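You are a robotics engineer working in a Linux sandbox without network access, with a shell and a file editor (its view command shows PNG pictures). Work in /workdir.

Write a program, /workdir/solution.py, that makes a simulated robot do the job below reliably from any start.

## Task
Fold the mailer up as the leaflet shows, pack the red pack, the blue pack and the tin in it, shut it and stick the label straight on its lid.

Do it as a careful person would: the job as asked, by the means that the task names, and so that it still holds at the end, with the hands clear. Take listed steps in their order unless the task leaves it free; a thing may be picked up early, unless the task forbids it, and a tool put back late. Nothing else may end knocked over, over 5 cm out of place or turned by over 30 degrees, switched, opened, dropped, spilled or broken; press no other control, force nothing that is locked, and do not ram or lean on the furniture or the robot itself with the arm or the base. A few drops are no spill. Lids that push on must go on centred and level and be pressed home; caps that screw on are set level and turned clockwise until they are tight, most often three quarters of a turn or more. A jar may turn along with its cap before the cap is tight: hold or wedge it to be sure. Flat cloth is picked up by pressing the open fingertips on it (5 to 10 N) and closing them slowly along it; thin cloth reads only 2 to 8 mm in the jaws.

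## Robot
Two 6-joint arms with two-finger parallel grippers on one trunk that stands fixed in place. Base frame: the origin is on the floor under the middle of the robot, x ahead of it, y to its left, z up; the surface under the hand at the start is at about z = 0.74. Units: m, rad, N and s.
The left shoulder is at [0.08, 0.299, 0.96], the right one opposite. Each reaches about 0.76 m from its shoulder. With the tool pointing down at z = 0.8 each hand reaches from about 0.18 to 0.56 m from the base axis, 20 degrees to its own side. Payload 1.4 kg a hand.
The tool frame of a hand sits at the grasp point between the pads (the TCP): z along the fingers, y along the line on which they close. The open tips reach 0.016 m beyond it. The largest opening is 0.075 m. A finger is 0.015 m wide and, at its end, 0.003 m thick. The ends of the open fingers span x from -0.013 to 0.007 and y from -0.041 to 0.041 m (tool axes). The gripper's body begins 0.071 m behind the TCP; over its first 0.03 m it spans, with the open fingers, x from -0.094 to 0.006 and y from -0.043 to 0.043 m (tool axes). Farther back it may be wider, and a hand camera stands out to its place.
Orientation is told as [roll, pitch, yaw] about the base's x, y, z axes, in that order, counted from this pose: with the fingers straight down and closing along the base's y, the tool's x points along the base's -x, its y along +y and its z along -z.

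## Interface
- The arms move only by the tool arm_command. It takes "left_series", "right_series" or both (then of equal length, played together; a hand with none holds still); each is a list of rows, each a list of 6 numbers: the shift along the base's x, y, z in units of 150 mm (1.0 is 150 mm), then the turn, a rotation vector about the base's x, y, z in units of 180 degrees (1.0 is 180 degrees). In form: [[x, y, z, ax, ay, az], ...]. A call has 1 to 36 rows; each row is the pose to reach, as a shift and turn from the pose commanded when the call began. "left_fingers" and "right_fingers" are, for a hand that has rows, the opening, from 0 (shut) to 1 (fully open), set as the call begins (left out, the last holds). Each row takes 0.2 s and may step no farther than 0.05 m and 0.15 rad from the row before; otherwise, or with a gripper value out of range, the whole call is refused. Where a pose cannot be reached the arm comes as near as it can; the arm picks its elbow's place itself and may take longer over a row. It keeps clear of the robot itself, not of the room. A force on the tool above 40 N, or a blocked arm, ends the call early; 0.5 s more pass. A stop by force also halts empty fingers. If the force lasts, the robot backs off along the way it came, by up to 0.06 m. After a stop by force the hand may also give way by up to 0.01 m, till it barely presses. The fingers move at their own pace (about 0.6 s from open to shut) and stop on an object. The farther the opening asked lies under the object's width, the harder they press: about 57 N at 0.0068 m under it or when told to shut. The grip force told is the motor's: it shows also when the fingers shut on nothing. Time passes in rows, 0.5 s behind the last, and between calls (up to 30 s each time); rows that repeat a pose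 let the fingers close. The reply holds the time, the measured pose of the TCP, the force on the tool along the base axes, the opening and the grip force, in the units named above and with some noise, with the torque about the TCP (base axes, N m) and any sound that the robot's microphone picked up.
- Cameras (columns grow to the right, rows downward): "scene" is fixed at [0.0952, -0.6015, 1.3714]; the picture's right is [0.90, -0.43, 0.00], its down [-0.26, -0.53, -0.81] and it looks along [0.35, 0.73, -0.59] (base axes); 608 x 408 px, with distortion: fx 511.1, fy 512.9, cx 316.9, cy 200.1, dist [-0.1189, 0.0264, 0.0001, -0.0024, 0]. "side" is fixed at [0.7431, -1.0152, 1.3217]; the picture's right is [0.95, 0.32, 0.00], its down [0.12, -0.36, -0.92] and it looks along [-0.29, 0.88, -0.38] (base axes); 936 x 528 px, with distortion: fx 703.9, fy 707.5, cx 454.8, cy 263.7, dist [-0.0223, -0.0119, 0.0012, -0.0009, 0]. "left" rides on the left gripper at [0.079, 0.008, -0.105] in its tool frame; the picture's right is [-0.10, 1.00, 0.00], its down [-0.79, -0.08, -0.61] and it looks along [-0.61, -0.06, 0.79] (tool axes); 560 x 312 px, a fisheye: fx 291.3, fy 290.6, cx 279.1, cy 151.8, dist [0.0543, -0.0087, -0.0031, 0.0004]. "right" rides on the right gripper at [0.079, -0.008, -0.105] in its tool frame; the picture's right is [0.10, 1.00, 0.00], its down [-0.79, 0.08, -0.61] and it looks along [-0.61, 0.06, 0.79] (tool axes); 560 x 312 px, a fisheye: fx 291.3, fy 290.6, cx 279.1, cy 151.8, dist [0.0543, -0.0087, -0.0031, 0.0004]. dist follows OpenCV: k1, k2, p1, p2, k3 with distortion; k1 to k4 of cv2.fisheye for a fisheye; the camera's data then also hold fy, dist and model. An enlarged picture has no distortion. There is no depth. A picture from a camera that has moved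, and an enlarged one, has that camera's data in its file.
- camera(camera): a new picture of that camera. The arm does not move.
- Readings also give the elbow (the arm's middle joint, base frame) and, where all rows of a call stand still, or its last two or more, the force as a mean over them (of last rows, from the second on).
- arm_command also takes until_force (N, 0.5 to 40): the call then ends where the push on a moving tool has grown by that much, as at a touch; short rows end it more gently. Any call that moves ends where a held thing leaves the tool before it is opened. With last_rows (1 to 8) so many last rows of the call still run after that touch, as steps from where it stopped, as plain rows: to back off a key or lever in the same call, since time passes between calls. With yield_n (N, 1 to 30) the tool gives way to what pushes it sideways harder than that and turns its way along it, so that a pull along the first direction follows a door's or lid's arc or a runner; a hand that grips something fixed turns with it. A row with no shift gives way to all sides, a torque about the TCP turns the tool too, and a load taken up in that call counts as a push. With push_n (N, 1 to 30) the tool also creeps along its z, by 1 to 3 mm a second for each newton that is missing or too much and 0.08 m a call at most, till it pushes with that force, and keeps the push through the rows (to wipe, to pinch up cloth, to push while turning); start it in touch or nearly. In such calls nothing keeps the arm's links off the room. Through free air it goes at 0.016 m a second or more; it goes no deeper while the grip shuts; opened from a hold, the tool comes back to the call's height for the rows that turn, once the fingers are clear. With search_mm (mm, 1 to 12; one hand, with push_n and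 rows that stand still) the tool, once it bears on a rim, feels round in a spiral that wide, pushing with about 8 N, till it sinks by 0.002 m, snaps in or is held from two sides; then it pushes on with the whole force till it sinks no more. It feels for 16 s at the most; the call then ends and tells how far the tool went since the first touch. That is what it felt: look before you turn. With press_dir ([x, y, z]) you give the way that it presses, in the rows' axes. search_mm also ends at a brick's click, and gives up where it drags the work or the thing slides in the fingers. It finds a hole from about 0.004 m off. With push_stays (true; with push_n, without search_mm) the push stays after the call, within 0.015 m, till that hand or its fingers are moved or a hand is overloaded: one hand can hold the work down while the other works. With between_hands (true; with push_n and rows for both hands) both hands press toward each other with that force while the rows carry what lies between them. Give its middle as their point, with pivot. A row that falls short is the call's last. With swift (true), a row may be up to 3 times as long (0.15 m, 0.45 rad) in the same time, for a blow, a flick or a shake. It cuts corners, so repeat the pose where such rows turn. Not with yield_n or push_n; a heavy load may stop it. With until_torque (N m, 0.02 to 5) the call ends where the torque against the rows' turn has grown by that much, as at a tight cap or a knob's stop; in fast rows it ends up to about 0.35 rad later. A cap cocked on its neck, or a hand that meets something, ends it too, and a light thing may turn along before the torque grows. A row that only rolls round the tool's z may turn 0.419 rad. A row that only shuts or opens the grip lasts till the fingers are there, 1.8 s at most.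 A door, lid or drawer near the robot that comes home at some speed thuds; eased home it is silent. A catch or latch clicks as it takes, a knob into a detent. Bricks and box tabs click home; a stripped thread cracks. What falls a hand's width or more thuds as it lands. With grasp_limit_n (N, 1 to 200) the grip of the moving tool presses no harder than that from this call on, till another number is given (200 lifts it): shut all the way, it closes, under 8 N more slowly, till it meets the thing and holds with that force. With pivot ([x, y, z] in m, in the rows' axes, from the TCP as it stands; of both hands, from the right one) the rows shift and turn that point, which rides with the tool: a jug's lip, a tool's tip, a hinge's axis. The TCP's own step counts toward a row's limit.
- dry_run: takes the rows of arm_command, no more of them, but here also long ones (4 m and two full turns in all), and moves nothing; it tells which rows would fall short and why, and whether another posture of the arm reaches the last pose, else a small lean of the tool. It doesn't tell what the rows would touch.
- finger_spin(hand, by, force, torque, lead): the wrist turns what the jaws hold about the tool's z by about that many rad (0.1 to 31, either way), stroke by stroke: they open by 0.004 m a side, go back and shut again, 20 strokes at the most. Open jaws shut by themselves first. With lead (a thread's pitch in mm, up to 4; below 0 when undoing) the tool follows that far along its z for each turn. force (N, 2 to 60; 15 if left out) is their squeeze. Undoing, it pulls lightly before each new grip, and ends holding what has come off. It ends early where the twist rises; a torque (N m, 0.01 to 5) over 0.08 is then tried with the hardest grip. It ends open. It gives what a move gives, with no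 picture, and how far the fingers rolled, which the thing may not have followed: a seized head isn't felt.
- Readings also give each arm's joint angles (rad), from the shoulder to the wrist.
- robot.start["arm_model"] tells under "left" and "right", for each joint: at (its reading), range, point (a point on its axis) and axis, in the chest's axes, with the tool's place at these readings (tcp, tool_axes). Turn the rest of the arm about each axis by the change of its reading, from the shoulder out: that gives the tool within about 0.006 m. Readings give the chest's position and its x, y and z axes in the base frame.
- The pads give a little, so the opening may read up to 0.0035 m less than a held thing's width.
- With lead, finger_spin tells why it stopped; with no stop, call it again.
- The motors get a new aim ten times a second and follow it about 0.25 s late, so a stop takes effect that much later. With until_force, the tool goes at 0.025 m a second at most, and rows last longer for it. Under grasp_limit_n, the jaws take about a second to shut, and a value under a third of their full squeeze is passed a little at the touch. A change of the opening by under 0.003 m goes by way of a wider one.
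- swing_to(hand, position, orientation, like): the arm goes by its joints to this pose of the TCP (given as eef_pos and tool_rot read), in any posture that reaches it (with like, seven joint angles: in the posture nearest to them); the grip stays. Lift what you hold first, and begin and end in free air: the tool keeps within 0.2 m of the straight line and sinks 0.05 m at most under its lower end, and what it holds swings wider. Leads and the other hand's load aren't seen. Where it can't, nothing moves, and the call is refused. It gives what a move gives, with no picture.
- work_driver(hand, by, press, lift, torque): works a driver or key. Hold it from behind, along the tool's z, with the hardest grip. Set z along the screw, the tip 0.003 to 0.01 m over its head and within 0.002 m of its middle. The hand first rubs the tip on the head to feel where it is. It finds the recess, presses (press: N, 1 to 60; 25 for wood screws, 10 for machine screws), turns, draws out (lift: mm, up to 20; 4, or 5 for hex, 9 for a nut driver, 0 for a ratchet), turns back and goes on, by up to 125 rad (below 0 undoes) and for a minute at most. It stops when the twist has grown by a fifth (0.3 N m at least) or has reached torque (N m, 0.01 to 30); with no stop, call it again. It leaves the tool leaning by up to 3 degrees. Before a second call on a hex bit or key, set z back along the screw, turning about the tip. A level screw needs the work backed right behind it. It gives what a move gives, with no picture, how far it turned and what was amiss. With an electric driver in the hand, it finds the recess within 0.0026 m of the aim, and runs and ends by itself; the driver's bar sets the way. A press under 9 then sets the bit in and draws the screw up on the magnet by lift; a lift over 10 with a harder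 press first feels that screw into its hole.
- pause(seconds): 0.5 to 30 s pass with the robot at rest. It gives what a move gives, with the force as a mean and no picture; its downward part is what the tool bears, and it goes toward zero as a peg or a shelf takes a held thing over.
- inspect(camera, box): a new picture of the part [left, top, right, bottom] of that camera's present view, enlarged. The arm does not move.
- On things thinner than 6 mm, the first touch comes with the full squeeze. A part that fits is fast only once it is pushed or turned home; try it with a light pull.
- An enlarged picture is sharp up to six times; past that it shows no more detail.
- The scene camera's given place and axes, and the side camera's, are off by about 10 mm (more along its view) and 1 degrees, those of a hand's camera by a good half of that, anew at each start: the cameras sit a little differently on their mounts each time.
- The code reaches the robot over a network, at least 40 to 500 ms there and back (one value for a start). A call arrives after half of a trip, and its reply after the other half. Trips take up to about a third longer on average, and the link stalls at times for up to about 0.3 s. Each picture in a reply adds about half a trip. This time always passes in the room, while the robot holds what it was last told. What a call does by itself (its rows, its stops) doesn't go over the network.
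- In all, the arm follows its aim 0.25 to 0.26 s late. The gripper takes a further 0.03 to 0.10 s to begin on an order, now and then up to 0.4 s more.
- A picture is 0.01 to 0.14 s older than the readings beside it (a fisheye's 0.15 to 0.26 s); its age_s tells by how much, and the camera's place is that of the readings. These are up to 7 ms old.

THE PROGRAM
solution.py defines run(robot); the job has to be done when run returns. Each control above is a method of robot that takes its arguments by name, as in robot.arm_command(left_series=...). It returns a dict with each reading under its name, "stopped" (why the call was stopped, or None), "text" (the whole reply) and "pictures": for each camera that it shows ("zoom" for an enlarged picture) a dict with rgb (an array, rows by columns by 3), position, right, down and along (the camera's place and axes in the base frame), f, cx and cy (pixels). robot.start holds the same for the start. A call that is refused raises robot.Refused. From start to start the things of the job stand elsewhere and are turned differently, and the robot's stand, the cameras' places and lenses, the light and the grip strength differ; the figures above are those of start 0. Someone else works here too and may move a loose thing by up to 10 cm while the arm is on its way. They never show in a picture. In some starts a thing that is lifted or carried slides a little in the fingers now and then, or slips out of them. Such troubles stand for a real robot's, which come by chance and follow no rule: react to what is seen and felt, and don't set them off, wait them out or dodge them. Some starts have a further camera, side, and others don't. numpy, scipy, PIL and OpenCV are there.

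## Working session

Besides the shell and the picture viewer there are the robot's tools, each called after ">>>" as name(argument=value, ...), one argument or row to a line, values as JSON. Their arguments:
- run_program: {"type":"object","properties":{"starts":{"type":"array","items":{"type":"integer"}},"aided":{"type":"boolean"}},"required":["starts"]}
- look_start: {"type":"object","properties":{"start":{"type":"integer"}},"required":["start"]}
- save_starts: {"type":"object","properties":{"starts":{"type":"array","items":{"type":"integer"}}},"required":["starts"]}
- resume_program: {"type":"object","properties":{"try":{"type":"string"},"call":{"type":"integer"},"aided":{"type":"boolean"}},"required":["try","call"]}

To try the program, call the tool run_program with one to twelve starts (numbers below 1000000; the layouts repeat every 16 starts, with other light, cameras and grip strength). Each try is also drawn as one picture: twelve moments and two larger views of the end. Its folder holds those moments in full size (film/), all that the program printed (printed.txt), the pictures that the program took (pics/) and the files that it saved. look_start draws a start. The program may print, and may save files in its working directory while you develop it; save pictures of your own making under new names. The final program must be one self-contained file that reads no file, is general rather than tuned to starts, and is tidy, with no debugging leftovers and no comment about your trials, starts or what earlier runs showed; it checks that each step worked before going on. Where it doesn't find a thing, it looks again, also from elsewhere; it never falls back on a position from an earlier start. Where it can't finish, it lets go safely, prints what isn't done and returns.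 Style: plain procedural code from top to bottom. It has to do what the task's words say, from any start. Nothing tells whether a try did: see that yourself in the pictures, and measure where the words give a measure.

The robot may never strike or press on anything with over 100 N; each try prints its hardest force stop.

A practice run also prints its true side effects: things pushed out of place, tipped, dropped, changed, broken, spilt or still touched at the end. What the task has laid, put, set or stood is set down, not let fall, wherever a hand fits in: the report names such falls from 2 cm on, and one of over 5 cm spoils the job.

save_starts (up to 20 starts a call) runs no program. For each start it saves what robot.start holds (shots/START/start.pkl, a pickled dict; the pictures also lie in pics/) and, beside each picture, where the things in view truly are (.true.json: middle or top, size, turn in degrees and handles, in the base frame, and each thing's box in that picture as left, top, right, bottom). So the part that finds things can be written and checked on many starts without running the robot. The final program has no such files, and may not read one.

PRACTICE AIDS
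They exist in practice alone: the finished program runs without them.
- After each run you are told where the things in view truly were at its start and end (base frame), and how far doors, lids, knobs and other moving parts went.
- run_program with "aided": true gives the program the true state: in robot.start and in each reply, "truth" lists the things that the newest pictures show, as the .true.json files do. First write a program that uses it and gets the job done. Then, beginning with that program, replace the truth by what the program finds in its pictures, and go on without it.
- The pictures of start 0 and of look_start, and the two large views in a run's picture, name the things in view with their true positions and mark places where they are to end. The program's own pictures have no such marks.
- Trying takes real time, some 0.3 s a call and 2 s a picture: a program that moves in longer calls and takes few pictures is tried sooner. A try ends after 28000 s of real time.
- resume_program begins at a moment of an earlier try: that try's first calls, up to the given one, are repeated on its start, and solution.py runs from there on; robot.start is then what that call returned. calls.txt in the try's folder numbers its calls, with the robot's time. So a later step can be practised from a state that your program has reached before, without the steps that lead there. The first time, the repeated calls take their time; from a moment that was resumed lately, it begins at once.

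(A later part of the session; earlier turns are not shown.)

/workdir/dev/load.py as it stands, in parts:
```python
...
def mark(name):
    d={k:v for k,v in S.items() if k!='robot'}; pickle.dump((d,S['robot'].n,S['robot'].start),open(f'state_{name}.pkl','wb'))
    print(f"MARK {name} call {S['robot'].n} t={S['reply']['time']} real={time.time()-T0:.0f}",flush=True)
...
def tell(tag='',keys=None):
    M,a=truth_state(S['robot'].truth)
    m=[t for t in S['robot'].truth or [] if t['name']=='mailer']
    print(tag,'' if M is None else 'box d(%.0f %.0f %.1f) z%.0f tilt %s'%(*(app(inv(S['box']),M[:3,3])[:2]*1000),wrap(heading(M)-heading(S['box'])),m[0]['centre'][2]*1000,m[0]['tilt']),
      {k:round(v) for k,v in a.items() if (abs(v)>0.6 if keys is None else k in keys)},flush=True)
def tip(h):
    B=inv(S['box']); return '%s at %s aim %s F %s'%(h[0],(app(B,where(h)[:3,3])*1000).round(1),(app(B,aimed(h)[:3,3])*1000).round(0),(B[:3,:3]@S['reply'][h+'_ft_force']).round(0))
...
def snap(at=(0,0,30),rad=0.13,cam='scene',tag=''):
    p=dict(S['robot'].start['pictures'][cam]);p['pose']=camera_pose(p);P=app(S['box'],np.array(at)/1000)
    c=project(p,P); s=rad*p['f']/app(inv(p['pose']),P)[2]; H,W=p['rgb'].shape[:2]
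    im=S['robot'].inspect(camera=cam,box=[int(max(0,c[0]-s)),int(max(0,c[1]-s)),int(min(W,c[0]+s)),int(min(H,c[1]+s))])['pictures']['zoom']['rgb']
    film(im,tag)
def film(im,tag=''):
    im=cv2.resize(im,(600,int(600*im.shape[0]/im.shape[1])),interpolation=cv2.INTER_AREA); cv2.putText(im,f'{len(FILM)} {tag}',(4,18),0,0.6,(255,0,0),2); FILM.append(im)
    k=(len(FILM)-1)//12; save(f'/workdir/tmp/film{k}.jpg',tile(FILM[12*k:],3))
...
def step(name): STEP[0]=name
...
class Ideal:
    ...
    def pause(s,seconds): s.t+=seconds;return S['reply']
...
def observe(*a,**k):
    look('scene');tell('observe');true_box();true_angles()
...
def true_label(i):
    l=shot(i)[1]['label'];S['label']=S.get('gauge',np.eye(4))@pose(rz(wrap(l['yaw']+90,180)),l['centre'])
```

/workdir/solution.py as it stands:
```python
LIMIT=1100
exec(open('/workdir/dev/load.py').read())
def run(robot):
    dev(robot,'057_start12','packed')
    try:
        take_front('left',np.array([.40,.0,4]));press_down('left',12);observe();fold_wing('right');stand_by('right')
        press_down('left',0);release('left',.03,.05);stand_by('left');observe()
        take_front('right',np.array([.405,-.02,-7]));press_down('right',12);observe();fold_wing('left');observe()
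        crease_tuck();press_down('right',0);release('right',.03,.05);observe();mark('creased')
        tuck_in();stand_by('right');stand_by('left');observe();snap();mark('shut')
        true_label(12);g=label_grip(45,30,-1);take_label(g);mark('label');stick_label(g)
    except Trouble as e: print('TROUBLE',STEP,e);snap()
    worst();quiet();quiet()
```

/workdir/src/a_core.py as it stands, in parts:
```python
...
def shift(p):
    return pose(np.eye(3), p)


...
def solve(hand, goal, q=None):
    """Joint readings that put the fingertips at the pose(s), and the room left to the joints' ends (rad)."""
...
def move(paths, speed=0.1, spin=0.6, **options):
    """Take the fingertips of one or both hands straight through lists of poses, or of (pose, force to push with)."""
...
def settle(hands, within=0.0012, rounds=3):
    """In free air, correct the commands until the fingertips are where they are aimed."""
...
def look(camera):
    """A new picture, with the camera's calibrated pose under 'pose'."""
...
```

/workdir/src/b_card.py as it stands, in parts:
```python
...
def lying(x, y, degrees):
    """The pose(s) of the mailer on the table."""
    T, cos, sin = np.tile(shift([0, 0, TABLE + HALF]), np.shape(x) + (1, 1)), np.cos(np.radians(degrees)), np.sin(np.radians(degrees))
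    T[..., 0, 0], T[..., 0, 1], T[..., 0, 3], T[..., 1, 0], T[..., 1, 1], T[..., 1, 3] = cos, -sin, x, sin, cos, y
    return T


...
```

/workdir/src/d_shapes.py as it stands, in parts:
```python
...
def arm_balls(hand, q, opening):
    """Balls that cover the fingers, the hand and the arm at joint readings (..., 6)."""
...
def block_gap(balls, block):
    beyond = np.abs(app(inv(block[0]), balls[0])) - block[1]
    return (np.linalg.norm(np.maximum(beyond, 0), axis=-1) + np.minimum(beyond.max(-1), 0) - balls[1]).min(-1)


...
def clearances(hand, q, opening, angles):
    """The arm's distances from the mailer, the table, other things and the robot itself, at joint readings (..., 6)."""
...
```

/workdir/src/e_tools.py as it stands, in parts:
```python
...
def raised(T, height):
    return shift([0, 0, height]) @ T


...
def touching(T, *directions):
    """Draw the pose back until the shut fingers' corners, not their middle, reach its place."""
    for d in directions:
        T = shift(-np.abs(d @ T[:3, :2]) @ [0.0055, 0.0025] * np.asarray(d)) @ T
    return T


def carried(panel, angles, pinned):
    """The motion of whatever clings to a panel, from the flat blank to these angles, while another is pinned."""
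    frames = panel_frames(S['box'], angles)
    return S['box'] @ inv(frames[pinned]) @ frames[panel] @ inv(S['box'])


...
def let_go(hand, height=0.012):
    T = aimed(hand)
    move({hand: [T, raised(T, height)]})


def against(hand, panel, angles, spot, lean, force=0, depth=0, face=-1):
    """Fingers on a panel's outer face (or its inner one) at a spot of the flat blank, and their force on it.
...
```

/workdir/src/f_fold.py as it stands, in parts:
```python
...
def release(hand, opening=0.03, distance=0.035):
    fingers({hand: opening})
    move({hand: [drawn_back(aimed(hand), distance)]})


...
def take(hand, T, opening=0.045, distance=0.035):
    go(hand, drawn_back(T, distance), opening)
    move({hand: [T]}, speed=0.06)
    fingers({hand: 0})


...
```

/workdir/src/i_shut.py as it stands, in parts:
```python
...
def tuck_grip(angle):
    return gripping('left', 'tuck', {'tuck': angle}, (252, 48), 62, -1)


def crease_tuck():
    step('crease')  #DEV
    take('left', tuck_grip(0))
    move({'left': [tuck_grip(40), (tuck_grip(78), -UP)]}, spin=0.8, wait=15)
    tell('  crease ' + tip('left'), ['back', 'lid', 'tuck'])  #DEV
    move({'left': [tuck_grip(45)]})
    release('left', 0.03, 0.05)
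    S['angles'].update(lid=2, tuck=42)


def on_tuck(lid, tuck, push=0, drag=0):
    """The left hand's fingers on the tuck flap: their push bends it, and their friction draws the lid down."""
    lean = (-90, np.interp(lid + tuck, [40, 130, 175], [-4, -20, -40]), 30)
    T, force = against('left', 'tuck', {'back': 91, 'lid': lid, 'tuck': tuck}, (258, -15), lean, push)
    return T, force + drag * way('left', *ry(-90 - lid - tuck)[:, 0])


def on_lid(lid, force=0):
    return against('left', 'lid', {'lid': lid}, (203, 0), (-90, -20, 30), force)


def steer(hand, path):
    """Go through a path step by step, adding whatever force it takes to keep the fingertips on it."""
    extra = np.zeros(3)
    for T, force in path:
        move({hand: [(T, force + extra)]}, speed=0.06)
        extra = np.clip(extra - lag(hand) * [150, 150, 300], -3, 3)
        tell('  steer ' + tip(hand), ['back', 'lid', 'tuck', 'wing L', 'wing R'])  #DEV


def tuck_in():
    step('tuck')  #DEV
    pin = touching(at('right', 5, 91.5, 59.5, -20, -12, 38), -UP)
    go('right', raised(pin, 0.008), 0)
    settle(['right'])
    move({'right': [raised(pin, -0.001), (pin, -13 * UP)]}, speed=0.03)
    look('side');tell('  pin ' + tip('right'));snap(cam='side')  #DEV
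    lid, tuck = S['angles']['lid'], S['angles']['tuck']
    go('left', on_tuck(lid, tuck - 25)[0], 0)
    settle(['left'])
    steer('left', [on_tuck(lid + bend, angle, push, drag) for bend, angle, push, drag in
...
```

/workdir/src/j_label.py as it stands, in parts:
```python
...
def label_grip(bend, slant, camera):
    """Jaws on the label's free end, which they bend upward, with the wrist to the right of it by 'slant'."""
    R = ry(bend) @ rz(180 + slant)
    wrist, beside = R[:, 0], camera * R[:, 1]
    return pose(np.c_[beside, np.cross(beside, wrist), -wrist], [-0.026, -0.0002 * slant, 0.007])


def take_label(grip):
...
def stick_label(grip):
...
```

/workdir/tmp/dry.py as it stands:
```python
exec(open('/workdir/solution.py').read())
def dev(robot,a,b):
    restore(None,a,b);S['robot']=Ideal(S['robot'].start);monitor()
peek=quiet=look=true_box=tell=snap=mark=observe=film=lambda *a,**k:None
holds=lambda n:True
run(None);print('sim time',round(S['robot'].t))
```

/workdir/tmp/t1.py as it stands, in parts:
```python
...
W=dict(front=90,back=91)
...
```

```bash
cd /workdir && ./log 60
```

```text
 carried l at [-59.9 44 26 ] aim [-56 44 27] F [1 1 0] box d(-5 1 0.6) {front:91 back:87 wing L:1 inner R:99}
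observe box d(-4 1 0.6) {front:91 back:87 wing L:1 inner R:99}
 wing r at [53.5 -59.6 108.2] aim [56 -60 110] F [-4 -1 -1] box d(-2 2 1.0) {lid:-3 wing R:135 back:91}
 wing 11.8 r at [53.1 -58.3 109.2] aim [52 -59 108] F [3 -0 0] box d(-2 2 1.0) {lid:2 wing R:164 back:88}
observe box d(-2 2 0.8) {wing L:1 wing R:94 back:88}
 carried r at [-52.7 -40.2 29.4] aim [-57 -44 27] F [1 0 1] box d(2 7 2.0) z743 tilt 1 {front:91 back:88 wing R:94}
observe box d(2 7 1.0) z744 tilt 2 {front:91 back:88 wing R:94}
 wing l at [53.7 58.9 109.7] aim [56 60 110] F [-4 1 1] box d(-2 2 0.6) {lid:-3 wing L:132 back:91}
 wing 11.8 l at [52.4 57.6 110.2] aim [52 59 108] F [2 1 -1] box d(-2 2 0.6) {lid:1 wing L:163 back:89}
observe box d(-2 2 0.6) {front:88 wing L:94  back:89}
 crease l at [27 49 174.2] aim [29 48 173] F [-1 2 3] box d(-2 3 0.6) {lid:3 tuck:75 back:89}
observe box d(-0 5 0.6) {front:89 lid:1 tuck:41 wing L:94  wing R:94 back:89}
MARK creased call 317 t=691.6 real=203
 pin r at [4.4 -89 63.1] aim [5 -92 63] F [-1 -0 14] box d(-2 3 0.6) {back:89 lid:1 tuck:41 wing L:94  wing R:94 front:89}
 steer l at [29.1 -16.6 191 ] aim [25 -15 192] F [5 -2 2] box d(-2 3 0.6) {back:89 lid:7 tuck:43 wing R:94}
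 steer l at [20.6 -14.4 177.6] aim [13 -15 181] F [4 -1 2] box d(-2 3 0.6) {back:91 lid:12 tuck:43 wing L:94 wing R:94}
 steer l at [16.8 -17.6 170.6] aim [8 -15 168] F [3 -2 3] box d(-2 3 0.6) {back:91 lid:17 tuck:43 wing L:94 wing R:94}
 steer l at [10.6 -17 161 ] aim [8 -15 155] F [2 0 5] box d(-2 3 0.6) {back:91 lid:24 tuck:42 wing L:94 wing R:94}
 steer l at [7.6 -16.5 159.4] aim [-4 -15 146] F [-0 0 9] box d(-2 3 0.6) {back:91 lid:26 tuck:42 wing L:94 wing R:94}
 steer l at [-30.6 -13.9 125.3] aim [-17 -15 134] F [-4 0 6] box d(-2 3 0.6) {lid:53 tuck:41 wing L:94 wing R:94 back:92}
 steer l at [-34 -12.8 112.5] aim [-28 -15 120] F [-0 -2 3] box d(-2 3 0.6) {lid:61 tuck:41 wing L:94 wing R:94 back:92}
 steer l at [-12.2 -9.8 120.7] aim [-36 -15 104] F [0 1 3] box d(-2 4 0.6) {lid:49 tuck:41 wing L:94 wing R:94 back:91}
 steer l at [-40.9 -13.4 83.7] aim [-41 -15 89] F [0 1 3] box d(-2 4 0.6) {lid:77 tuck:41 wing L:94 wing R:94 back:91}
 steer l at [-42.3 -19.6 76.9] aim [-45 -15 75] F [1 0 2] box d(-2 4 0.6) {lid:81 tuck:41 wing L:94 wing R:94 back:91}
 steer l at [-41.7 -20.7 68.5] aim [-48 -15 61] F [0 1 4] box d(-2 4 0.6) {lid:86 tuck:38 wing L:94 wing R:94 back:91}
 steered r at [3.5 -87.8 63.1] aim [5 -92 63] F [1 -2 16] box d(-2 4 0.6) {front:89 lid:86 tuck:38 wing L:94  wing R:94 back:91}
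 off l at [-18.7 -2.1 101.2] aim [-22 0 97] F [1 0 2] box d(-1 4 0.6) {front:89 lid:62 tuck:38 wing L:94  wing R:94 back:91}
 pressed l at [-26.8 -0.4 66.2] aim [-31 0 64] F [-2 2 8] box d(-1 4 0.6) {front:89 lid:87 tuck:32 wing L:94  wing R:94 back:91}
observe box d(-3 5 0.3) {tuck:32 wing L:94 wing R:94 back:145 front:89}
MARK shut call 354 t=750.4 real=289
 under r at [110 -238 79.2] aim [111 -239 80] F [-1 0 -0] w40.0 [{centre:[0.511 -0.24 0.815] size:[0.06 0.088 0.0] yaw:-55.0 tilt:0 foot_top_z:[0.814 0.816]}]
 pinched r at [110.4 -237.6 89.3] aim [111 -239 80] F [0 -1 2] w0.2 [{centre:[0.517 -0.235 0.825] size:[0.06 0.088 0.0] yaw:-55.0 tilt:0 foot_top_z:[0.815 0.836]}]
 half r at [117.3 -230.5 124.8] aim [120 -231 125] F [-0 1 -1] w0.2 [{centre:[0.521 -0.232 0.843] size:[0.06 0.088 0.0] yaw:-56.0 tilt:39 foot_top_z:[0.815 0.871]}]
 lifted r at [119.8 -227.8 170.6] aim [122 -229 170] F [-2 1 -1] w0.2 [{centre:[0.52 -0.232 0.884] size:[0.06 0.088 0.0] yaw:-56.0 tilt:50 foot_top_z:[0.85 0.917]}]
MARK label call 371 t=773.3 real=319
 over r at [0.3 -22.4 130.5] aim [4 -21 135] F [1 -0 1] w0.2 [{centre:[0.432 -0.03 0.844] size:[0.06 0.088 0.0] yaw:-97.0 tilt:51 foot_top_z:[0.81 0.878]}]
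 touch r at [-9.8 -22.7 106.7] aim [-11 -21 107] F [1 0 2] w0.2 [{centre:[0.428 -0.03 0.827] size:[0.06 0.088 0.0] yaw:-97.0 tilt:33 foot_top_z:[0.8 0.854]}]
 laid r at [-20.6 -21 81.3] aim [-26 -21 75] F [0 -0 2] w0.2 [{centre:[0.422 -0.028 0.814] size:[0.06 0.088 0.0] yaw:-97.0 tilt:6 foot_top_z:[0.801 0.828]}]
 open r at [-22.6 -22.6 76.2] aim [-26 -21 75] F [1 0 0] w12.2 [{centre:[0.418 -0.029 0.81] size:[0.06 0.088 0.0] yaw:-97.0 tilt:4 foot_top_z:[0.801 0.818]}]
 off r at [-64.6 -23.2 82 ] aim [-61 -21 85] F [1 0 -2] w12.2 [{centre:[0.416 -0.029 0.803] size:[0.06 0.088 0.0] yaw:-97.0 tilt:4 foot_top_z:[0.801 0.805]}]
 end r at [-38.5 -175.2 195.8] aim [-39 -176 198] F [-1 -0 -0] w12.2 [{centre:[0.424 -0.029 0.826] size:[0.06 0.088 0.0] yaw:-97.0 tilt:35 foot_top_z:[0.8 0.852]}]
 tight:label r/feeder=-3 stick r/room=0
04:13
```

View /workdir/tmp/film0.jpg

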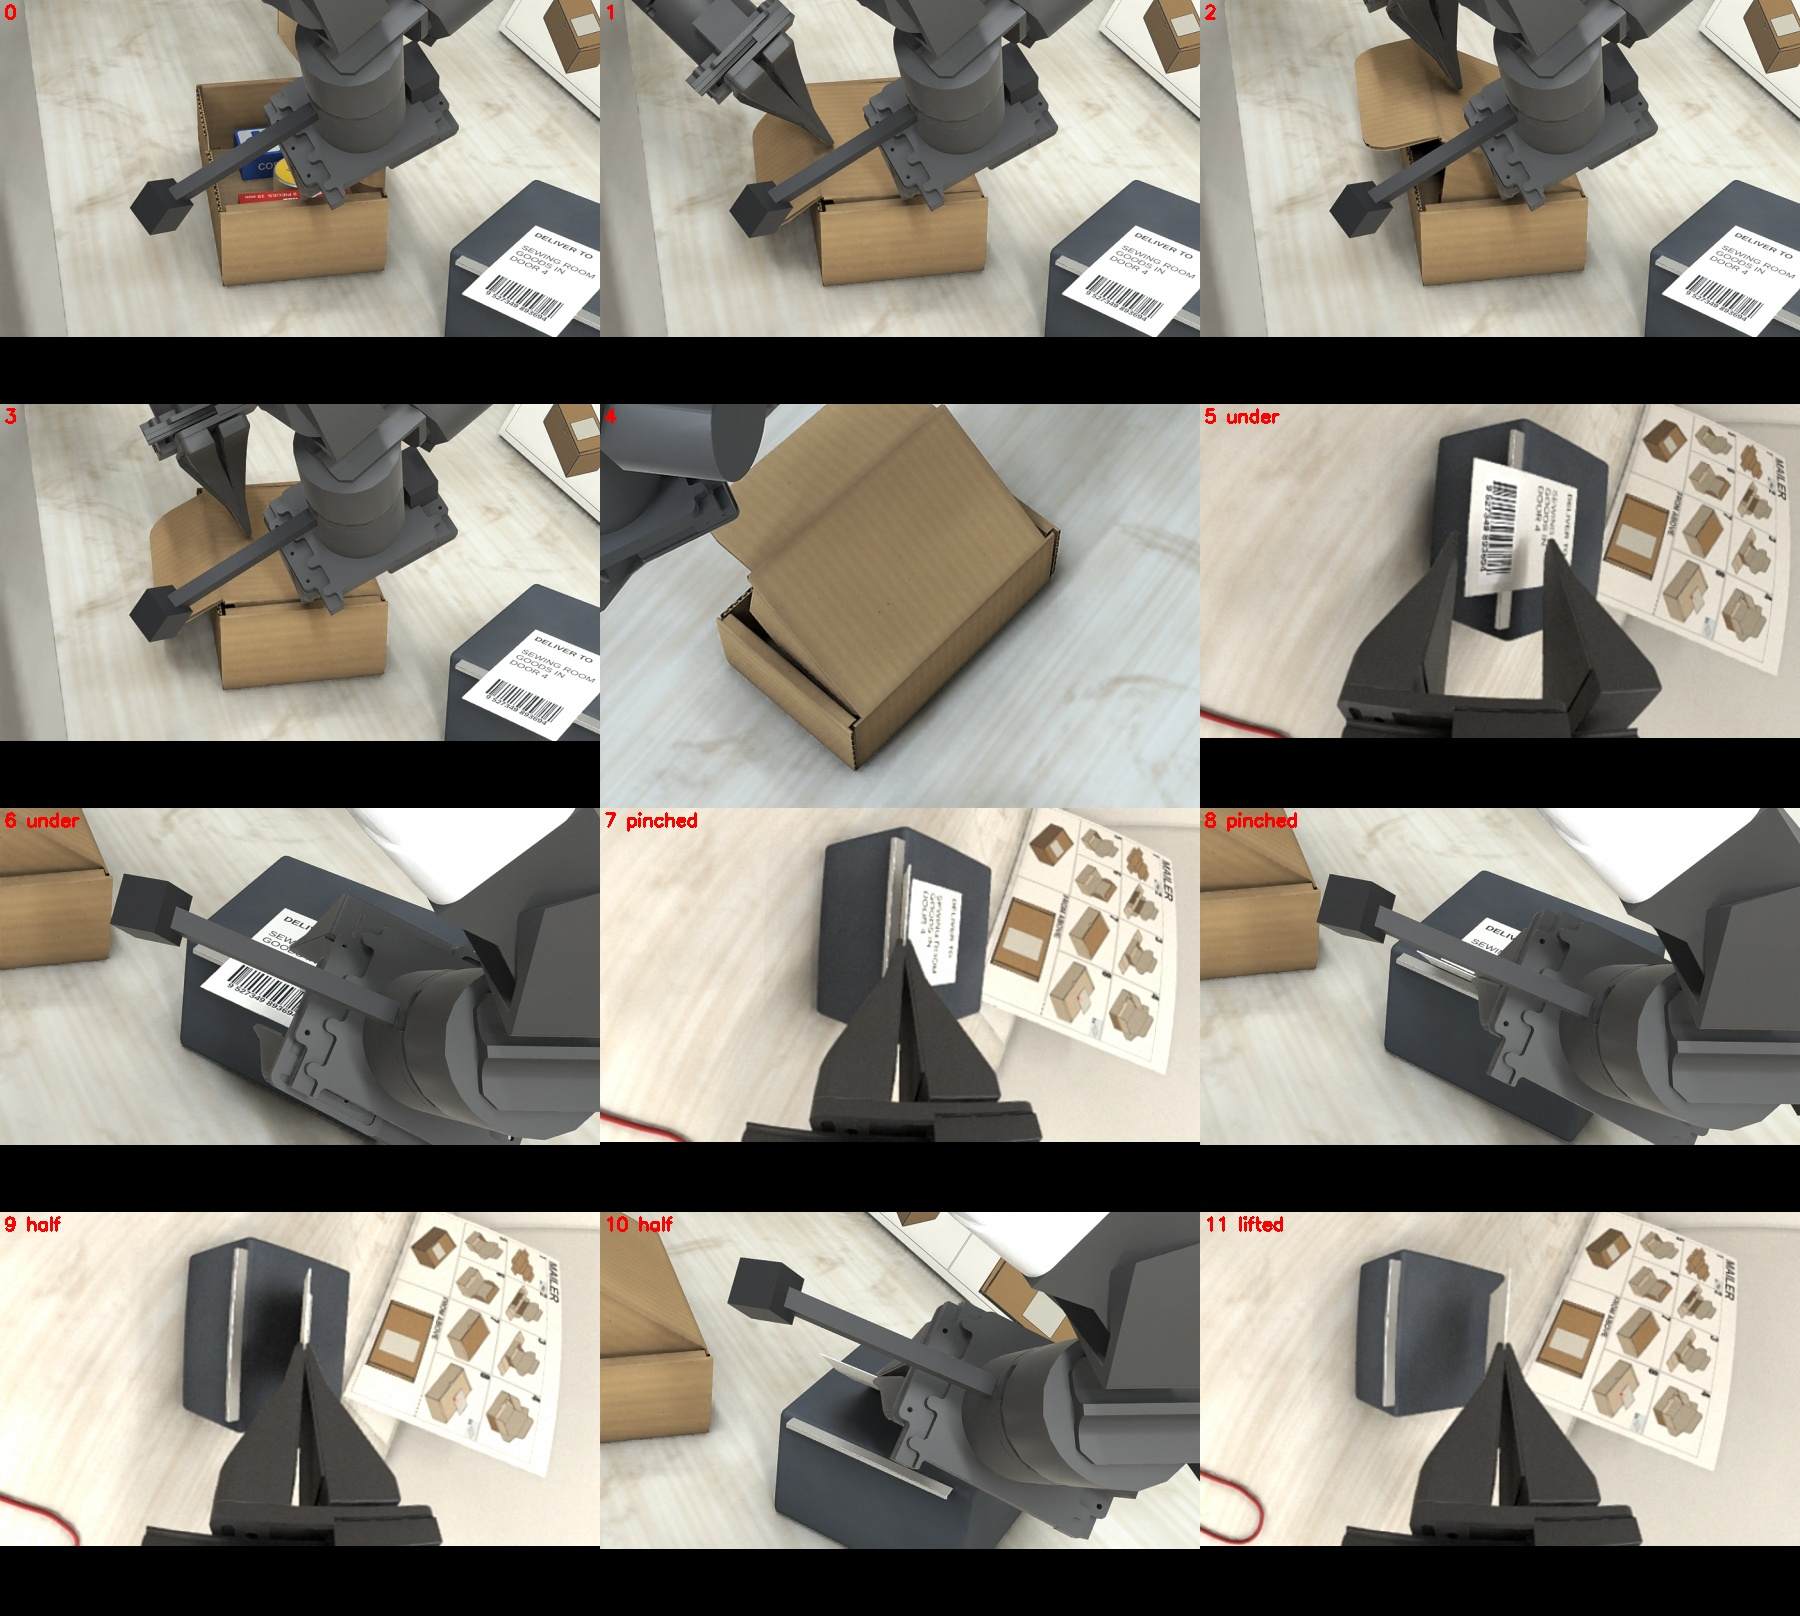

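View /workdir/tmp/film1.jpg

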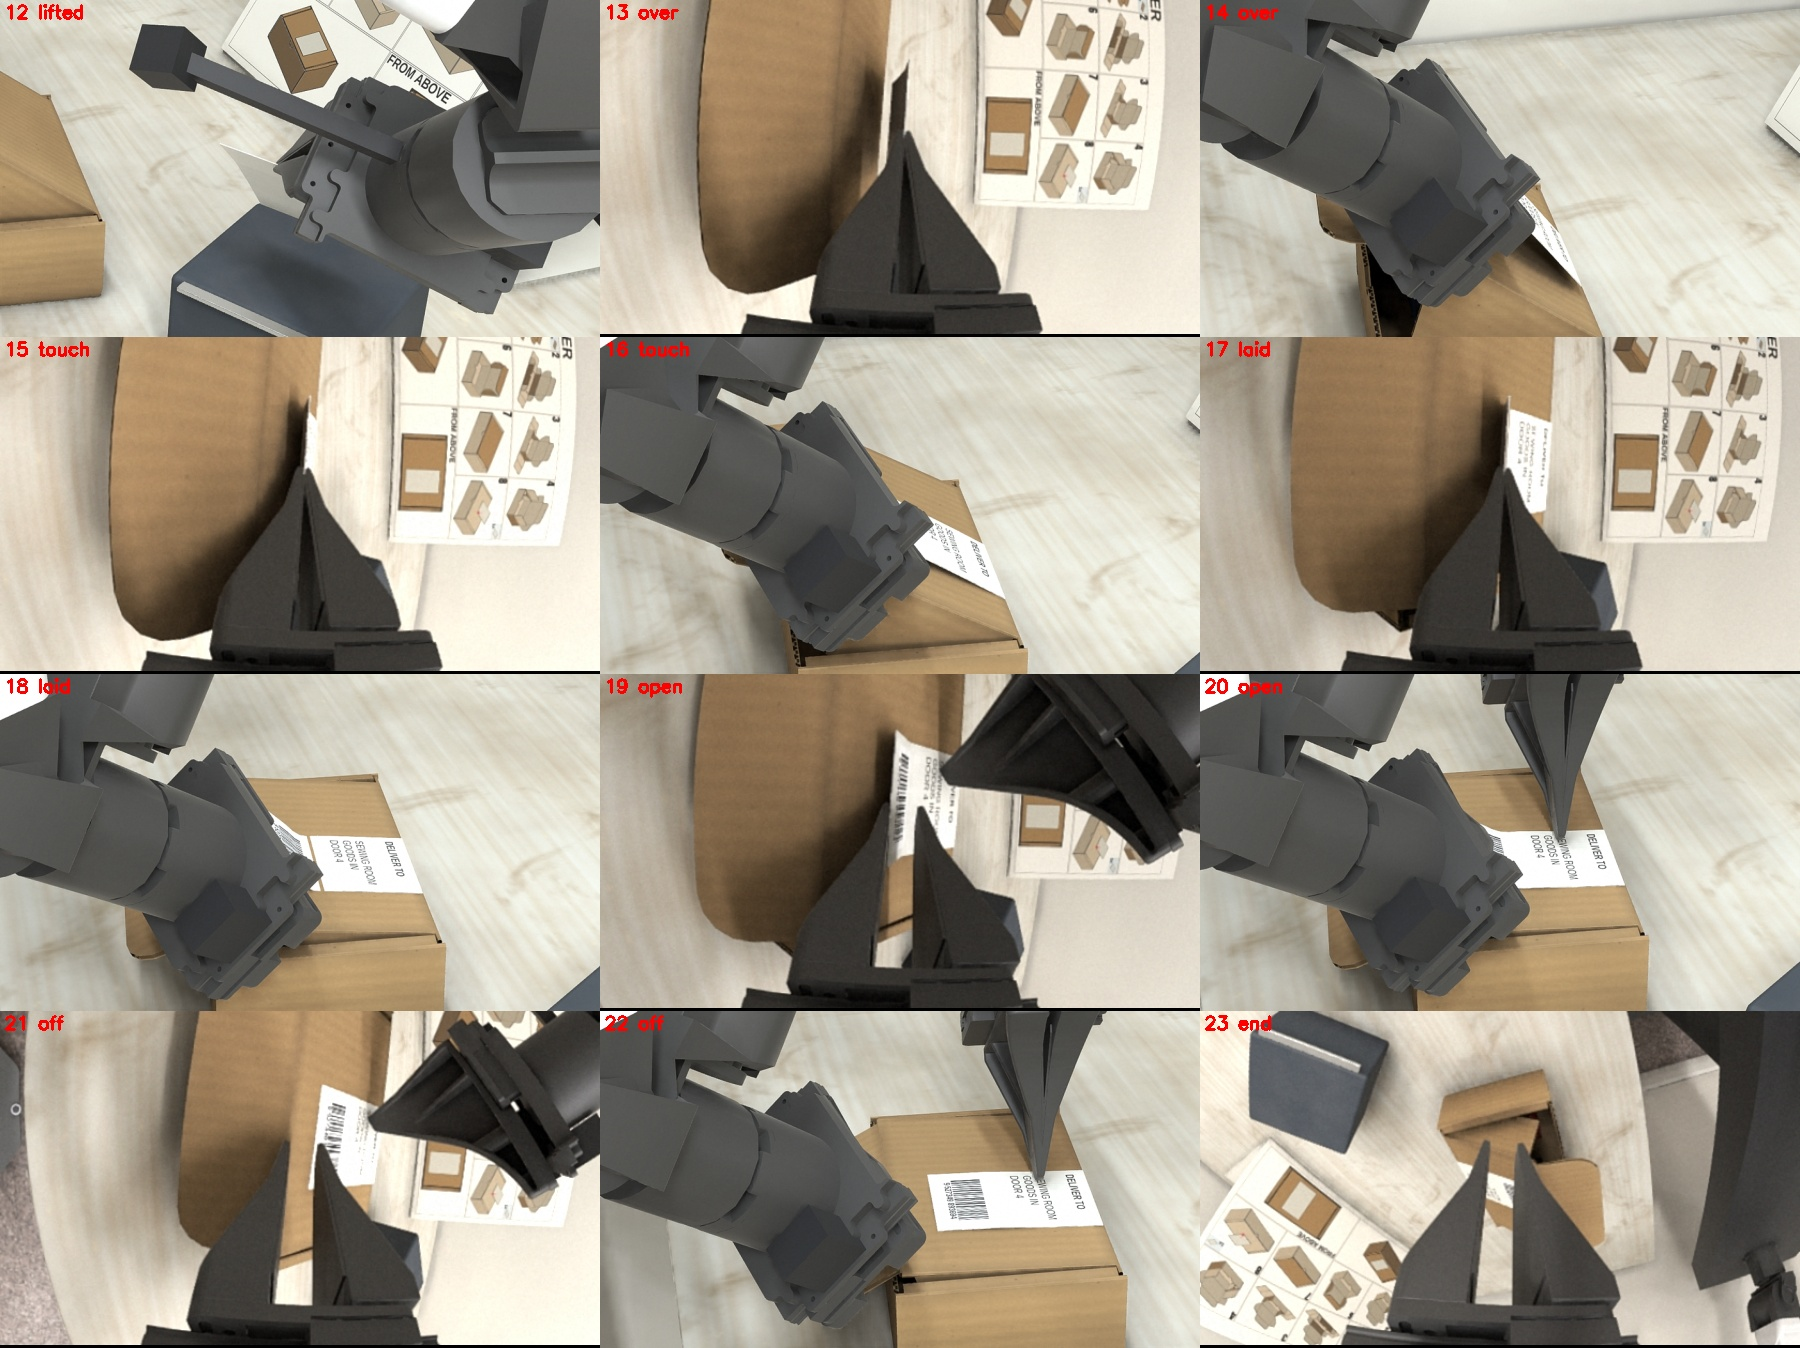

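```bash
cd /workdir && python3 - <<'E'
s=open('src/i_shut.py').read()
s=s[:s.index('def crease_tuck')]+'''def crease_tuck():
    step('crease')  #DEV
    take('left', tuck_grip(0))
    S['angles'].update(lid=4, tuck=76)
    move({'left': [tuck_grip(40), (tuck_grip(78), -UP)]}, spin=0.8)
    tell('  crease ' + tip('left'), ['back', 'lid', 'tuck'])  #DEV


def on_tuck(lid, tuck, push=0, drag=0):
    """The right hand's fingers on the tuck flap: their push bends it, and their friction draws the lid down."""
    lean = (-108, np.interp(lid + tuck, [110, 175], [-18, -43]), 30)
    T, force = against('right', 'tuck', {'back': 91, 'lid': lid, 'tuck': tuck}, (258, -8), lean, push)
    return T, force + drag * way('right', *ry(-90 - lid - tuck)[:, 0])


def on_lid(lid, force=0):
    return against('right', 'lid', {'lid': lid}, (203, 0), (-108, -25, 30), force)


def steer(hand, path):
    """Go through a path step by step, adding whatever force it takes to keep the fingertips on it."""
    extra = np.zeros(3)
    for T, force in path:
        move({hand: [(T, force + extra)]}, speed=0.06)
        extra = np.clip(extra - lag(hand) * [150, 150, 300], -3, 3)
        tell('  steer ' + tip(hand), ['back', 'lid', 'tuck'])  #DEV


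def tuck_in():
    step('tuck')  #DEV
    go('right', raised(on_tuck(5, 76)[0], 0.015), 0)
    settle(['right'])
    move({'right': [on_tuck(5, 77, 4)]}, speed=0.04)
    look('side');tell('  landed ' + tip('right'))  #DEV
    release('left', 0.016, 0.05)
    tell('  handed ' + tip('right'));snap(cam='side')  #DEV
    pin = touching(at('left', 5, 94, 59.5, -20, -12, 38), -UP)
    go('left', raised(pin, 0.008), 0)
    settle(['left'])
    move({'left': [raised(pin, -0.001), (pin, -13 * UP)]}, speed=0.03)
    look('side');tell('  pin ' + tip('left') + tip('right'));snap(cam='side')  #DEV
    steer('right', [on_tuck(*state) for state in (
        (11, 83, 4.8, 0.5), (19, 91, 4.8, 0.5), (23, 102, 4.8, 0.6), (28, 111, 4.6, 1.2), (36, 116, 4.3, 1.4), (45, 117, 4.2, 1.4),
        (53, 118, 4.2, 1.4), (61, 118, 4, 1.4), (69, 116, 3.6, 1.5))])
    look('side');tell('  steered ' + tip('left'));snap(cam='side')  #DEV
    move({'right': [on_tuck(69, 100, 0.5, 0.7), on_tuck(67, 85), on_tuck(48, 85), on_lid(52), on_lid(68)]}, speed=0.12)
    look('side');tell('  off ' + tip('right'));snap(cam='side')  #DEV
    move({'right': [on_lid(90, 2), on_lid(90, 5)]}, speed=0.05, wait=15)
    look('side');tell('  pressed ' + tip('right'));snap(cam='side')  #DEV
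    S['angles'].update(lid=90, tuck=90)
    let_go('left', 0.04)
    let_go('right', 0.04)
'''
open('src/i_shut.py','w').write(s)
s=open('solution.py').read()
s=s.replace("        true_label(12);g=label_grip(45,30,-1);take_label(g);mark('label');stick_label(g)\n","")
open('solution.py','w').write(s)
E
python3 tmp/dry.py
```

```text
  tight: 
sim time 111
```

>>> resume_program(
  try="057_start12",
  call=275,
  aided=true,
)

```text
start 12: the program ran to its end; ended at 739 s after 75 calls; force stops 0; side effects: none; picture: runs/067_start12/film.png
truly, at the start (base frame, m): mailer middle [0.352, 0.043, 0.741], turned -74.0 degrees; red pack middle [0.355, 0.411, 0.751], turned -101.0 degrees; mailer inside top [0.356, 0.044, 0.743], turned -74.0 degrees; blue pack middle [0.44, 0.308, 0.751], turned 23.0 degrees; tin middle [0.558, 0.309, 0.75], turned 139.0 degrees; label middle [0.511, -0.24, 0.815], turned -55.0 degrees; mailer right front ear middle [0.304, -0.093, 0.741], turned to -0.0 degrees (shut 90.0, open 0.0); mailer front wall middle [0.27, 0.02, 0.741], turned to 0.0 degrees (shut 90.0, open 0.0); mailer right outer wall middle [0.387, -0.077, 0.741], turned to -0.0 degrees (shut 90.0, open 0.0); mailer right wall top middle [0.396, -0.108, 0.741], turned to 0.0 degrees (shut 90.0, open 0.0); mailer right inner wall middle [0.404, -0.139, 0.741], turned to 0.0 degrees (shut 90.0, open 0.0); mailer left inner wall middle [0.3, 0.225, 0.741], turned to 0.0 degrees (shut 90.0, open 0.0); mailer left wall top middle [0.309, 0.194, 0.741], turned to 0.0 degrees (shut 90.0, open 0.0); mailer left front ear middle [0.239, 0.133, 0.741], turned to -0.0 degrees (shut 90.0, open 0.0); mailer left outer wall middle [0.318, 0.163, 0.741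], turned to -0.0 degrees (shut 90.0, open 0.0); mailer right back ear middle [0.465, -0.046, 0.741], turned to 0.0 degrees (shut 90.0, open 0.0)
truly, at the end (base frame, m): mailer middle [0.403, -0.017, 0.741], turned -96.0 degrees; red pack middle [0.401, -0.06, 0.754], turned 171.0 degrees; mailer inside top [0.407, -0.017, 0.743], turned -96.0 degrees; blue pack middle [0.42, 0.038, 0.754], turned -3.0 degrees; tin middle [0.421, -0.01, 0.753], turned 127.0 degrees; label middle [0.511, -0.24, 0.815], turned -55.0 degrees; mailer right lid wing middle [0.426, -0.103, 0.855], turned to 94.3 degrees (shut 90.0, open 0.0); mailer left lid wing middle [0.444, 0.062, 0.855], turned to 94.1 degrees (shut 90.0, open 0.0); mailer right wall top middle [0.393, -0.109, 0.8], turned to 80.5 degrees (shut 90.0, open 0.0); mailer left wall top middle [0.413, 0.075, 0.8], turned to 81.4 degrees (shut 90.0, open 0.0); mailer tuck flap middle [0.432, -0.02, 0.922], turned to 58.4 degrees (shut 90.0, open 0.0); mailer right outer wall middle [0.392, -0.112, 0.771], turned to 89.6 degrees (shut 90.0, open 0.0); mailer right inner wall middle [0.393, -0.105, 0.772], turned to 98.7 degrees (shut 90.0, open 0.0); mailer left outer wall middle [0.413, 0.079, 0.771], turned to 89.6 degrees (shut 90.0, open 0.0); mailer left inner wall middle [0.412, 0.072, 0.772], turned to 97.8 degrees (shut 90.0, open 0.0); mailer right back ear middle [0.423, -0.112, 0.769], turned to 89.5 degrees (shut 90.0, open 0.0)
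truly, parts that move: mailer right front ear turns from 90 (shut) to 0 (open) degrees: -0 at the start, -0 to -0 on the way, -0 at the end; mailer front wall turns from 90 (shut) to 0 (open) degrees: 0 at the start, 0 to 90.7 on the way, 88.9 at the end; mailer right outer wall turns from 90 (shut) to 0 (open) degrees: -0 at the start, -0 to 89.6 on the way, 89.6 at the end; mailer right wall top turns from 90 (shut) to 0 (open) degrees: 0 at the start, 0 to 80.5 on the way, 80.5 at the end; mailer right inner wall turns from 90 (shut) to 0 (open) degrees: 0 at the start, 0 to 98.8 on the way, 98.7 at the end; mailer left inner wall turns from 90 (shut) to 0 (open) degrees: 0 at the start, 0 to 98 on the way, 97.8 at the end; mailer left wall top turns from 90 (shut) to 0 (open) degrees: 0 at the start, 0 to 81.4 on the way, 81.4 at the end; mailer left front ear turns from 90 (shut) to 0 (open) degrees: -0 at the start, -0 to 89.7 on the way, 89.7 at the end
                                                                                                                                                                                                                                                                                                                                                                                                                                                                                                                                                                                                                                                                                                                                                                                                                                                                                                                                                                                                                                    .
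                                                                                                                                                                                                                                                                                                                                                                                                                                                                                                                                                                                                                                                                                                                                                                                                                                                                                                                                                                                                                                                                                                                                                                                                                                                                                                                                                                                                                                                                                                                                                            .
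```

```bash
cd /workdir && ./log 22
```

```text
observe box d(-1 2 0.2) {front:90 wing L:94 back:89}
 crease l at [21 49.3 172.2] aim [23 48 171] F [-1 2 3] box d(-2 3 1.0) {lid:6 tuck:75 back:89}
observe box d(-2 3 1.0) {front:90 lid:6 tuck:75 wing L:94 wing R:94 back:89}
MARK creased call 314 t=684.0 real=130
 landed r at [7.8 5.8 176.6] aim [11 8 175] F [-1 -2 7] box d(-1 3 0.6) {back:89 lid:6 tuck:77 wing L:94 wing R:94}
 handed r at [7.8 5.9 170.1] aim [11 8 175] F [0 -1 5] box d(-1 3 0.6) {back:89 lid:6 tuck:87 wing L:94 wing R:94}
 pin l at [3.7 95.2 60.4] aim [5 94 63] F [0 1 14]r at [7.1 5.6 168.9] aim [11 8 175] F [-0 -0 3] box d(-1 3 0.6) {back:89 lid:6 tuck:88  wing L:94 wing R:94 front:90}
 steer r at [-3.3 6.3 158.8] aim [-2 8 166] F [1 1 3] box d(-1 3 0.6) {back:89 lid:13 tuck:95}
 steer r at [-4 6.3 159.4] aim [-15 8 152] F [4 1 4] box d(-1 3 0.6) {back:90 lid:12 tuck:95}
 steer r at [-13.5 8 142.6] aim [-19 8 141] F [2 1 4] box d(-1 3 0.6) {back:91 lid:16 tuck:109}
 steer r at [-31.3 -0.1 108.2] aim [-23 8 130] F [-0 -1 0] box d(-1 3 0.6) {lid:0 tuck:60 back:91}
 steer r at [-25 12 119.4] aim [-30 8 117] F [-0 -1 1] box d(-1 3 0.6) {lid:0 tuck:58 back:91}
 steer r at [-33.3 9.6 104.1] aim [-38 8 102] F [1 0 2] box d(-1 3 0.6) {lid:0 tuck:58 back:91}
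 steer r at [-39.4 6.7 90.3] aim [-42 8 89] F [0 -1 2] box d(-1 3 0.6) {lid:0 tuck:58 back:91}
 steer r at [-44.9 9.8 75.5] aim [-46 8 75] F [1 -0 0] box d(-1 3 0.6) {lid:0 back:91}
 steer r at [-49.1 9.4 59.1] aim [-48 8 61] F [-1 -1 1] box d(-1 3 0.6) {lid:0 back:91}
 steered l at [3.8 94.9 60.4] aim [5 94 63] F [0 1 15] box d(-1 3 0.6) {front:90  wing L:94 back:91}
 off r at [-23.1 -2.9 95.8] aim [-22 -0 97] F [-0 -0 1] box d(-1 2 0.6) {front:89 tuck:58  wing L:94 wing R:94 back:91}
 pressed r at [-43.1 -13.1 45.7] aim [-31 -0 64] F [1 0 3] box d(-1 2 0.3) {front:89  wing L:94 back:91}
observe box d(-1 2 0.3) {tuck:58 wing L:94 wing R:94 back:92}
MARK shut call 350 t=737.2 real=210
 tight:
04:19
```

```bash
cd /workdir && cat > tmp/o5.py <<'E'
exec(open('/workdir/tmp/t1.py').read().split("def tuck_grip")[0])
W['wing L']=W['wing R']=93
def astride(lid,depth,yaw,out,v=5):
    return carried('lid',{'back':91,'lid':lid},'floor')@inv(carried('lid',{'back':90,'lid':17},'floor'))@at('right',18,v,164.5-depth,yaw,0,out)
for b in [(.405,-.02,-7),(.38,-.02,-7),(.405,.03,-7),(.38,.05,-10),(.43,-.02,-7),(.40,-.07,-7),(.40,0,-14)]:
  S['box']=lying(*b);print(b)
  for yaw in(-90,90):
    for out in(0,10,20,30,40):
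        q,r=solve('right',[astride(l,d,yaw,out) for l,d in((5,-15),(5,21),(30,21),(50,21),(60,21),(72,21))]);bl=arm_balls('right',q,.03)
        S['left']['aim']=solve('left',tuck_grip(76))[0];S['left']['opening']=.003
        if r.min()>-.15:print('  ',yaw,out,r.round(2),(block_gap((bl[0][:,:-10],bl[1][:-10]),PEDESTAL).min()*1000-20).round(),(clearances('right',q[0],.044,W)['partner']*1000).round())
E
python3 tmp/o5.py
```

```text
(0.405, -0.02, -7)
   -90 20 [-0.02  0.21  0.95  0.91  0.76  0.64] 16.0 33.0
   -90 30 [0.28 0.45 1.15 0.75 0.61 0.5 ] 3.0 34.0
   -90 40 [0.52 0.68 1.   0.62 0.48 0.38] -10.0 35.0
   90 30 [-0.05 -0.05 -0.12 -0.1  -0.05  0.04] -13.0 34.0
   90 40 [-0.06 -0.07 -0.1  -0.05  0.01  0.1 ] -16.0 35.0
(0.38, -0.02, -7)
   -90 20 [0.14 0.32 0.98 0.85 0.71 0.6 ] -1.0 33.0
   -90 30 [0.38 0.53 1.06 0.69 0.55 0.45] -3.0 34.0
   -90 40 [0.6  0.75 0.91 0.55 0.42 0.33] -16.0 35.0
   90 40 [-0.08 -0.09 -0.13 -0.08 -0.02  0.02] -35.0 35.0
(0.405, 0.03, -7)
   -90 30 [0.22 0.42 1.12 0.92 0.79 0.69] 6.0 34.0
   -90 40 [0.55 0.7  1.13 0.77 0.65 0.52] -6.0 35.0
(0.38, 0.05, -10)
   -90 30 [0.39 0.56 1.14 0.97 0.86 0.78] -4.0 34.0
   -90 40 [0.7  0.85 1.09 0.79 0.69 0.6 ] -12.0 35.0
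(0.43, -0.02, -7)
   -90 30 [0.14 0.35 1.11 0.82 0.67 0.55] 13.0 34.0
   -90 40 [0.43 0.59 1.1  0.7  0.55 0.42] 2.0 35.0
   90 20 [-0.03 -0.04 -0.13 -0.13 -0.1  -0.01] 10.0 34.0
   90 30 [-0.02 -0.03 -0.09 -0.06 -0.02  0.07] 4.0 34.0
   90 40 [-0.04 -0.05 -0.07 -0.02  0.04  0.13] 6.0 35.0
(0.4, -0.07, -7)
   -90 20 [0.1  0.28 0.99 0.73 0.57 0.44] 11.0 33.0
   -90 30 [0.3  0.45 1.01 0.59 0.43 0.31] -2.0 34.0
   -90 40 [0.48 0.63 0.88 0.48 0.32 0.22] -15.0 35.0
   90 20 [ 0.06  0.05 -0.04 -0.06 -0.04  0.03] -10.0 34.0
   90 30 [0.09 0.08 0.01 0.02 0.05 0.12] -22.0 34.0
   90 40 [ 0.1   0.09  0.05  0.07  0.11 -0.02] -25.0 35.0
(0.4, 0, -14)
   -90 20 [0.1  0.3  0.93 1.05 0.93 0.76] 15.0 33.0
   -90 30 [0.42 0.58 1.17 0.86 0.74 0.66] 7.0 34.0
   -90 40 [0.7  0.85 1.   0.69 0.59 0.52] -9.0 35.0
```

```bash
cd /workdir && python3 - <<'E'
s=open('src/i_shut.py').read()
s=s[:s.index('def on_tuck')]+'''def astride(lid, depth, push=0, drag=0, behind=0):
    """The right hand's jaws astride the corner between the lid and the tuck flap; the deeper, the sharper they bend it."""
    M = carried('lid', {'back': 91, 'lid': lid}, 'floor') @ inv(carried('lid', {'back': 90, 'lid': 17}, 'floor'))
    return M @ at('right', 18 + behind, -8, 165 - depth, -90, 0, 28), M[:3, :3] @ way('right', -drag, 0, -push)


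def on_lid(lid, back, force=0):
    """The rear finger of the open right hand on the lid."""
    T, force = against('right', 'lid', {'back': 91, 'lid': lid}, (202, -8), (-90, back, 28), force)
    return T @ shift([0, -S['right']['opening'] / 2 * np.sign(T[:3, 1] @ S['box'][:3, 0]), 0]), force


def steer(hand, path):
    """Go through a path step by step, adding whatever force it takes to keep the fingertips on it."""
    extra = np.zeros(3)
    for T, force in path:
        move({hand: [(T, force + extra)]}, speed=0.06)
        extra = np.clip(extra - lag(hand) * [120, 120, 240], -3, 3)
        tell('  steer ' + tip(hand), ['back', 'lid', 'tuck'])  #DEV


def tuck_in():
    step('tuck')  #DEV
    go('right', astride(4, -15)[0], 0.044)
    settle(['right'])
    move({'right': [astride(4, 1, 3.5)]}, speed=0.04)
    look('side');tell('  landed ' + tip('right'))  #DEV
    release('left', 0.016, 0.05)
    tell('  handed ' + tip('right'));snap((0,0,90),cam='side')  #DEV
    pin = touching(at('left', 5, 93, 59.5, -20, -12, 38), -UP)
    go('left', raised(pin, 0.008), 0)
    settle(['left'])
    move({'left': [raised(pin, -0.001), (pin, -13 * UP)]}, speed=0.03)
    look('side');tell('  pin ' + tip('left') + tip('right'))  #DEV
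    steer('right', [astride(4, 12, 5, 0, 2), astride(4, 20, 5, -0.5, 6)])
    snap((0,0,90),cam='side');film(look('right')['rgb']);look('side')  #DEV
    S['right']['opening'] = 0.03
    steer('right', [astride(8, 21, 4, 1.5), astride(20, 21, 4, 2.8)])
    snap((0,0,90),cam='side');film(look('right')['rgb']);look('side')  #DEV
    steer('right', [astride(lid, 21, 3.5, 2) for lid in (35, 50, 62, 72)])
    film(look('right')['rgb']);look('side');tell('  steered ' + tip('left'));snap(cam='side')  #DEV
    S['right']['opening'] = 0.034
    move({'right': [on_lid(73, -5, 1.5)]}, speed=0.05)
    look('side');tell('  off ' + tip('right'));snap(cam='side')  #DEV
    S['right']['opening'] = 0.046
    move({'right': [on_lid(90, -5, 3), on_lid(90, -5, 6)]}, speed=0.04, wait=15)
    look('side');tell('  pressed ' + tip('right'));snap(cam='side')  #DEV
    S['angles'].update(lid=90, tuck=90)
    let_go('left', 0.04)
    let_go('right', 0.04)
'''
open('src/i_shut.py','w').write(s)
s=open('solution.py').read()
s=s.replace("snap();mark('shut')","snap();S['reply']=S['robot'].pause(seconds=5);observe();mark('shut')")
open('solution.py','w').write(s)
E
python3 tmp/dry.py
```

```text
Traceback (most recent call last):
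  File "/workdir/tmp/dry.py", line 6, in <module>
    run(None);print('sim time',round(S['robot'].t))
    ~~~^^^^^^
  File "<string>", line 10, in run
  File "/workdir/src/i_shut.py", line 75, in tuck_in
    snap((0,0,90),cam='side');film(look('right')['rgb']);look('side')  #DEV
                                   ~~~~~~~~~~~~~^^^^^^^
TypeError: 'NoneType' object is not subscriptable
```

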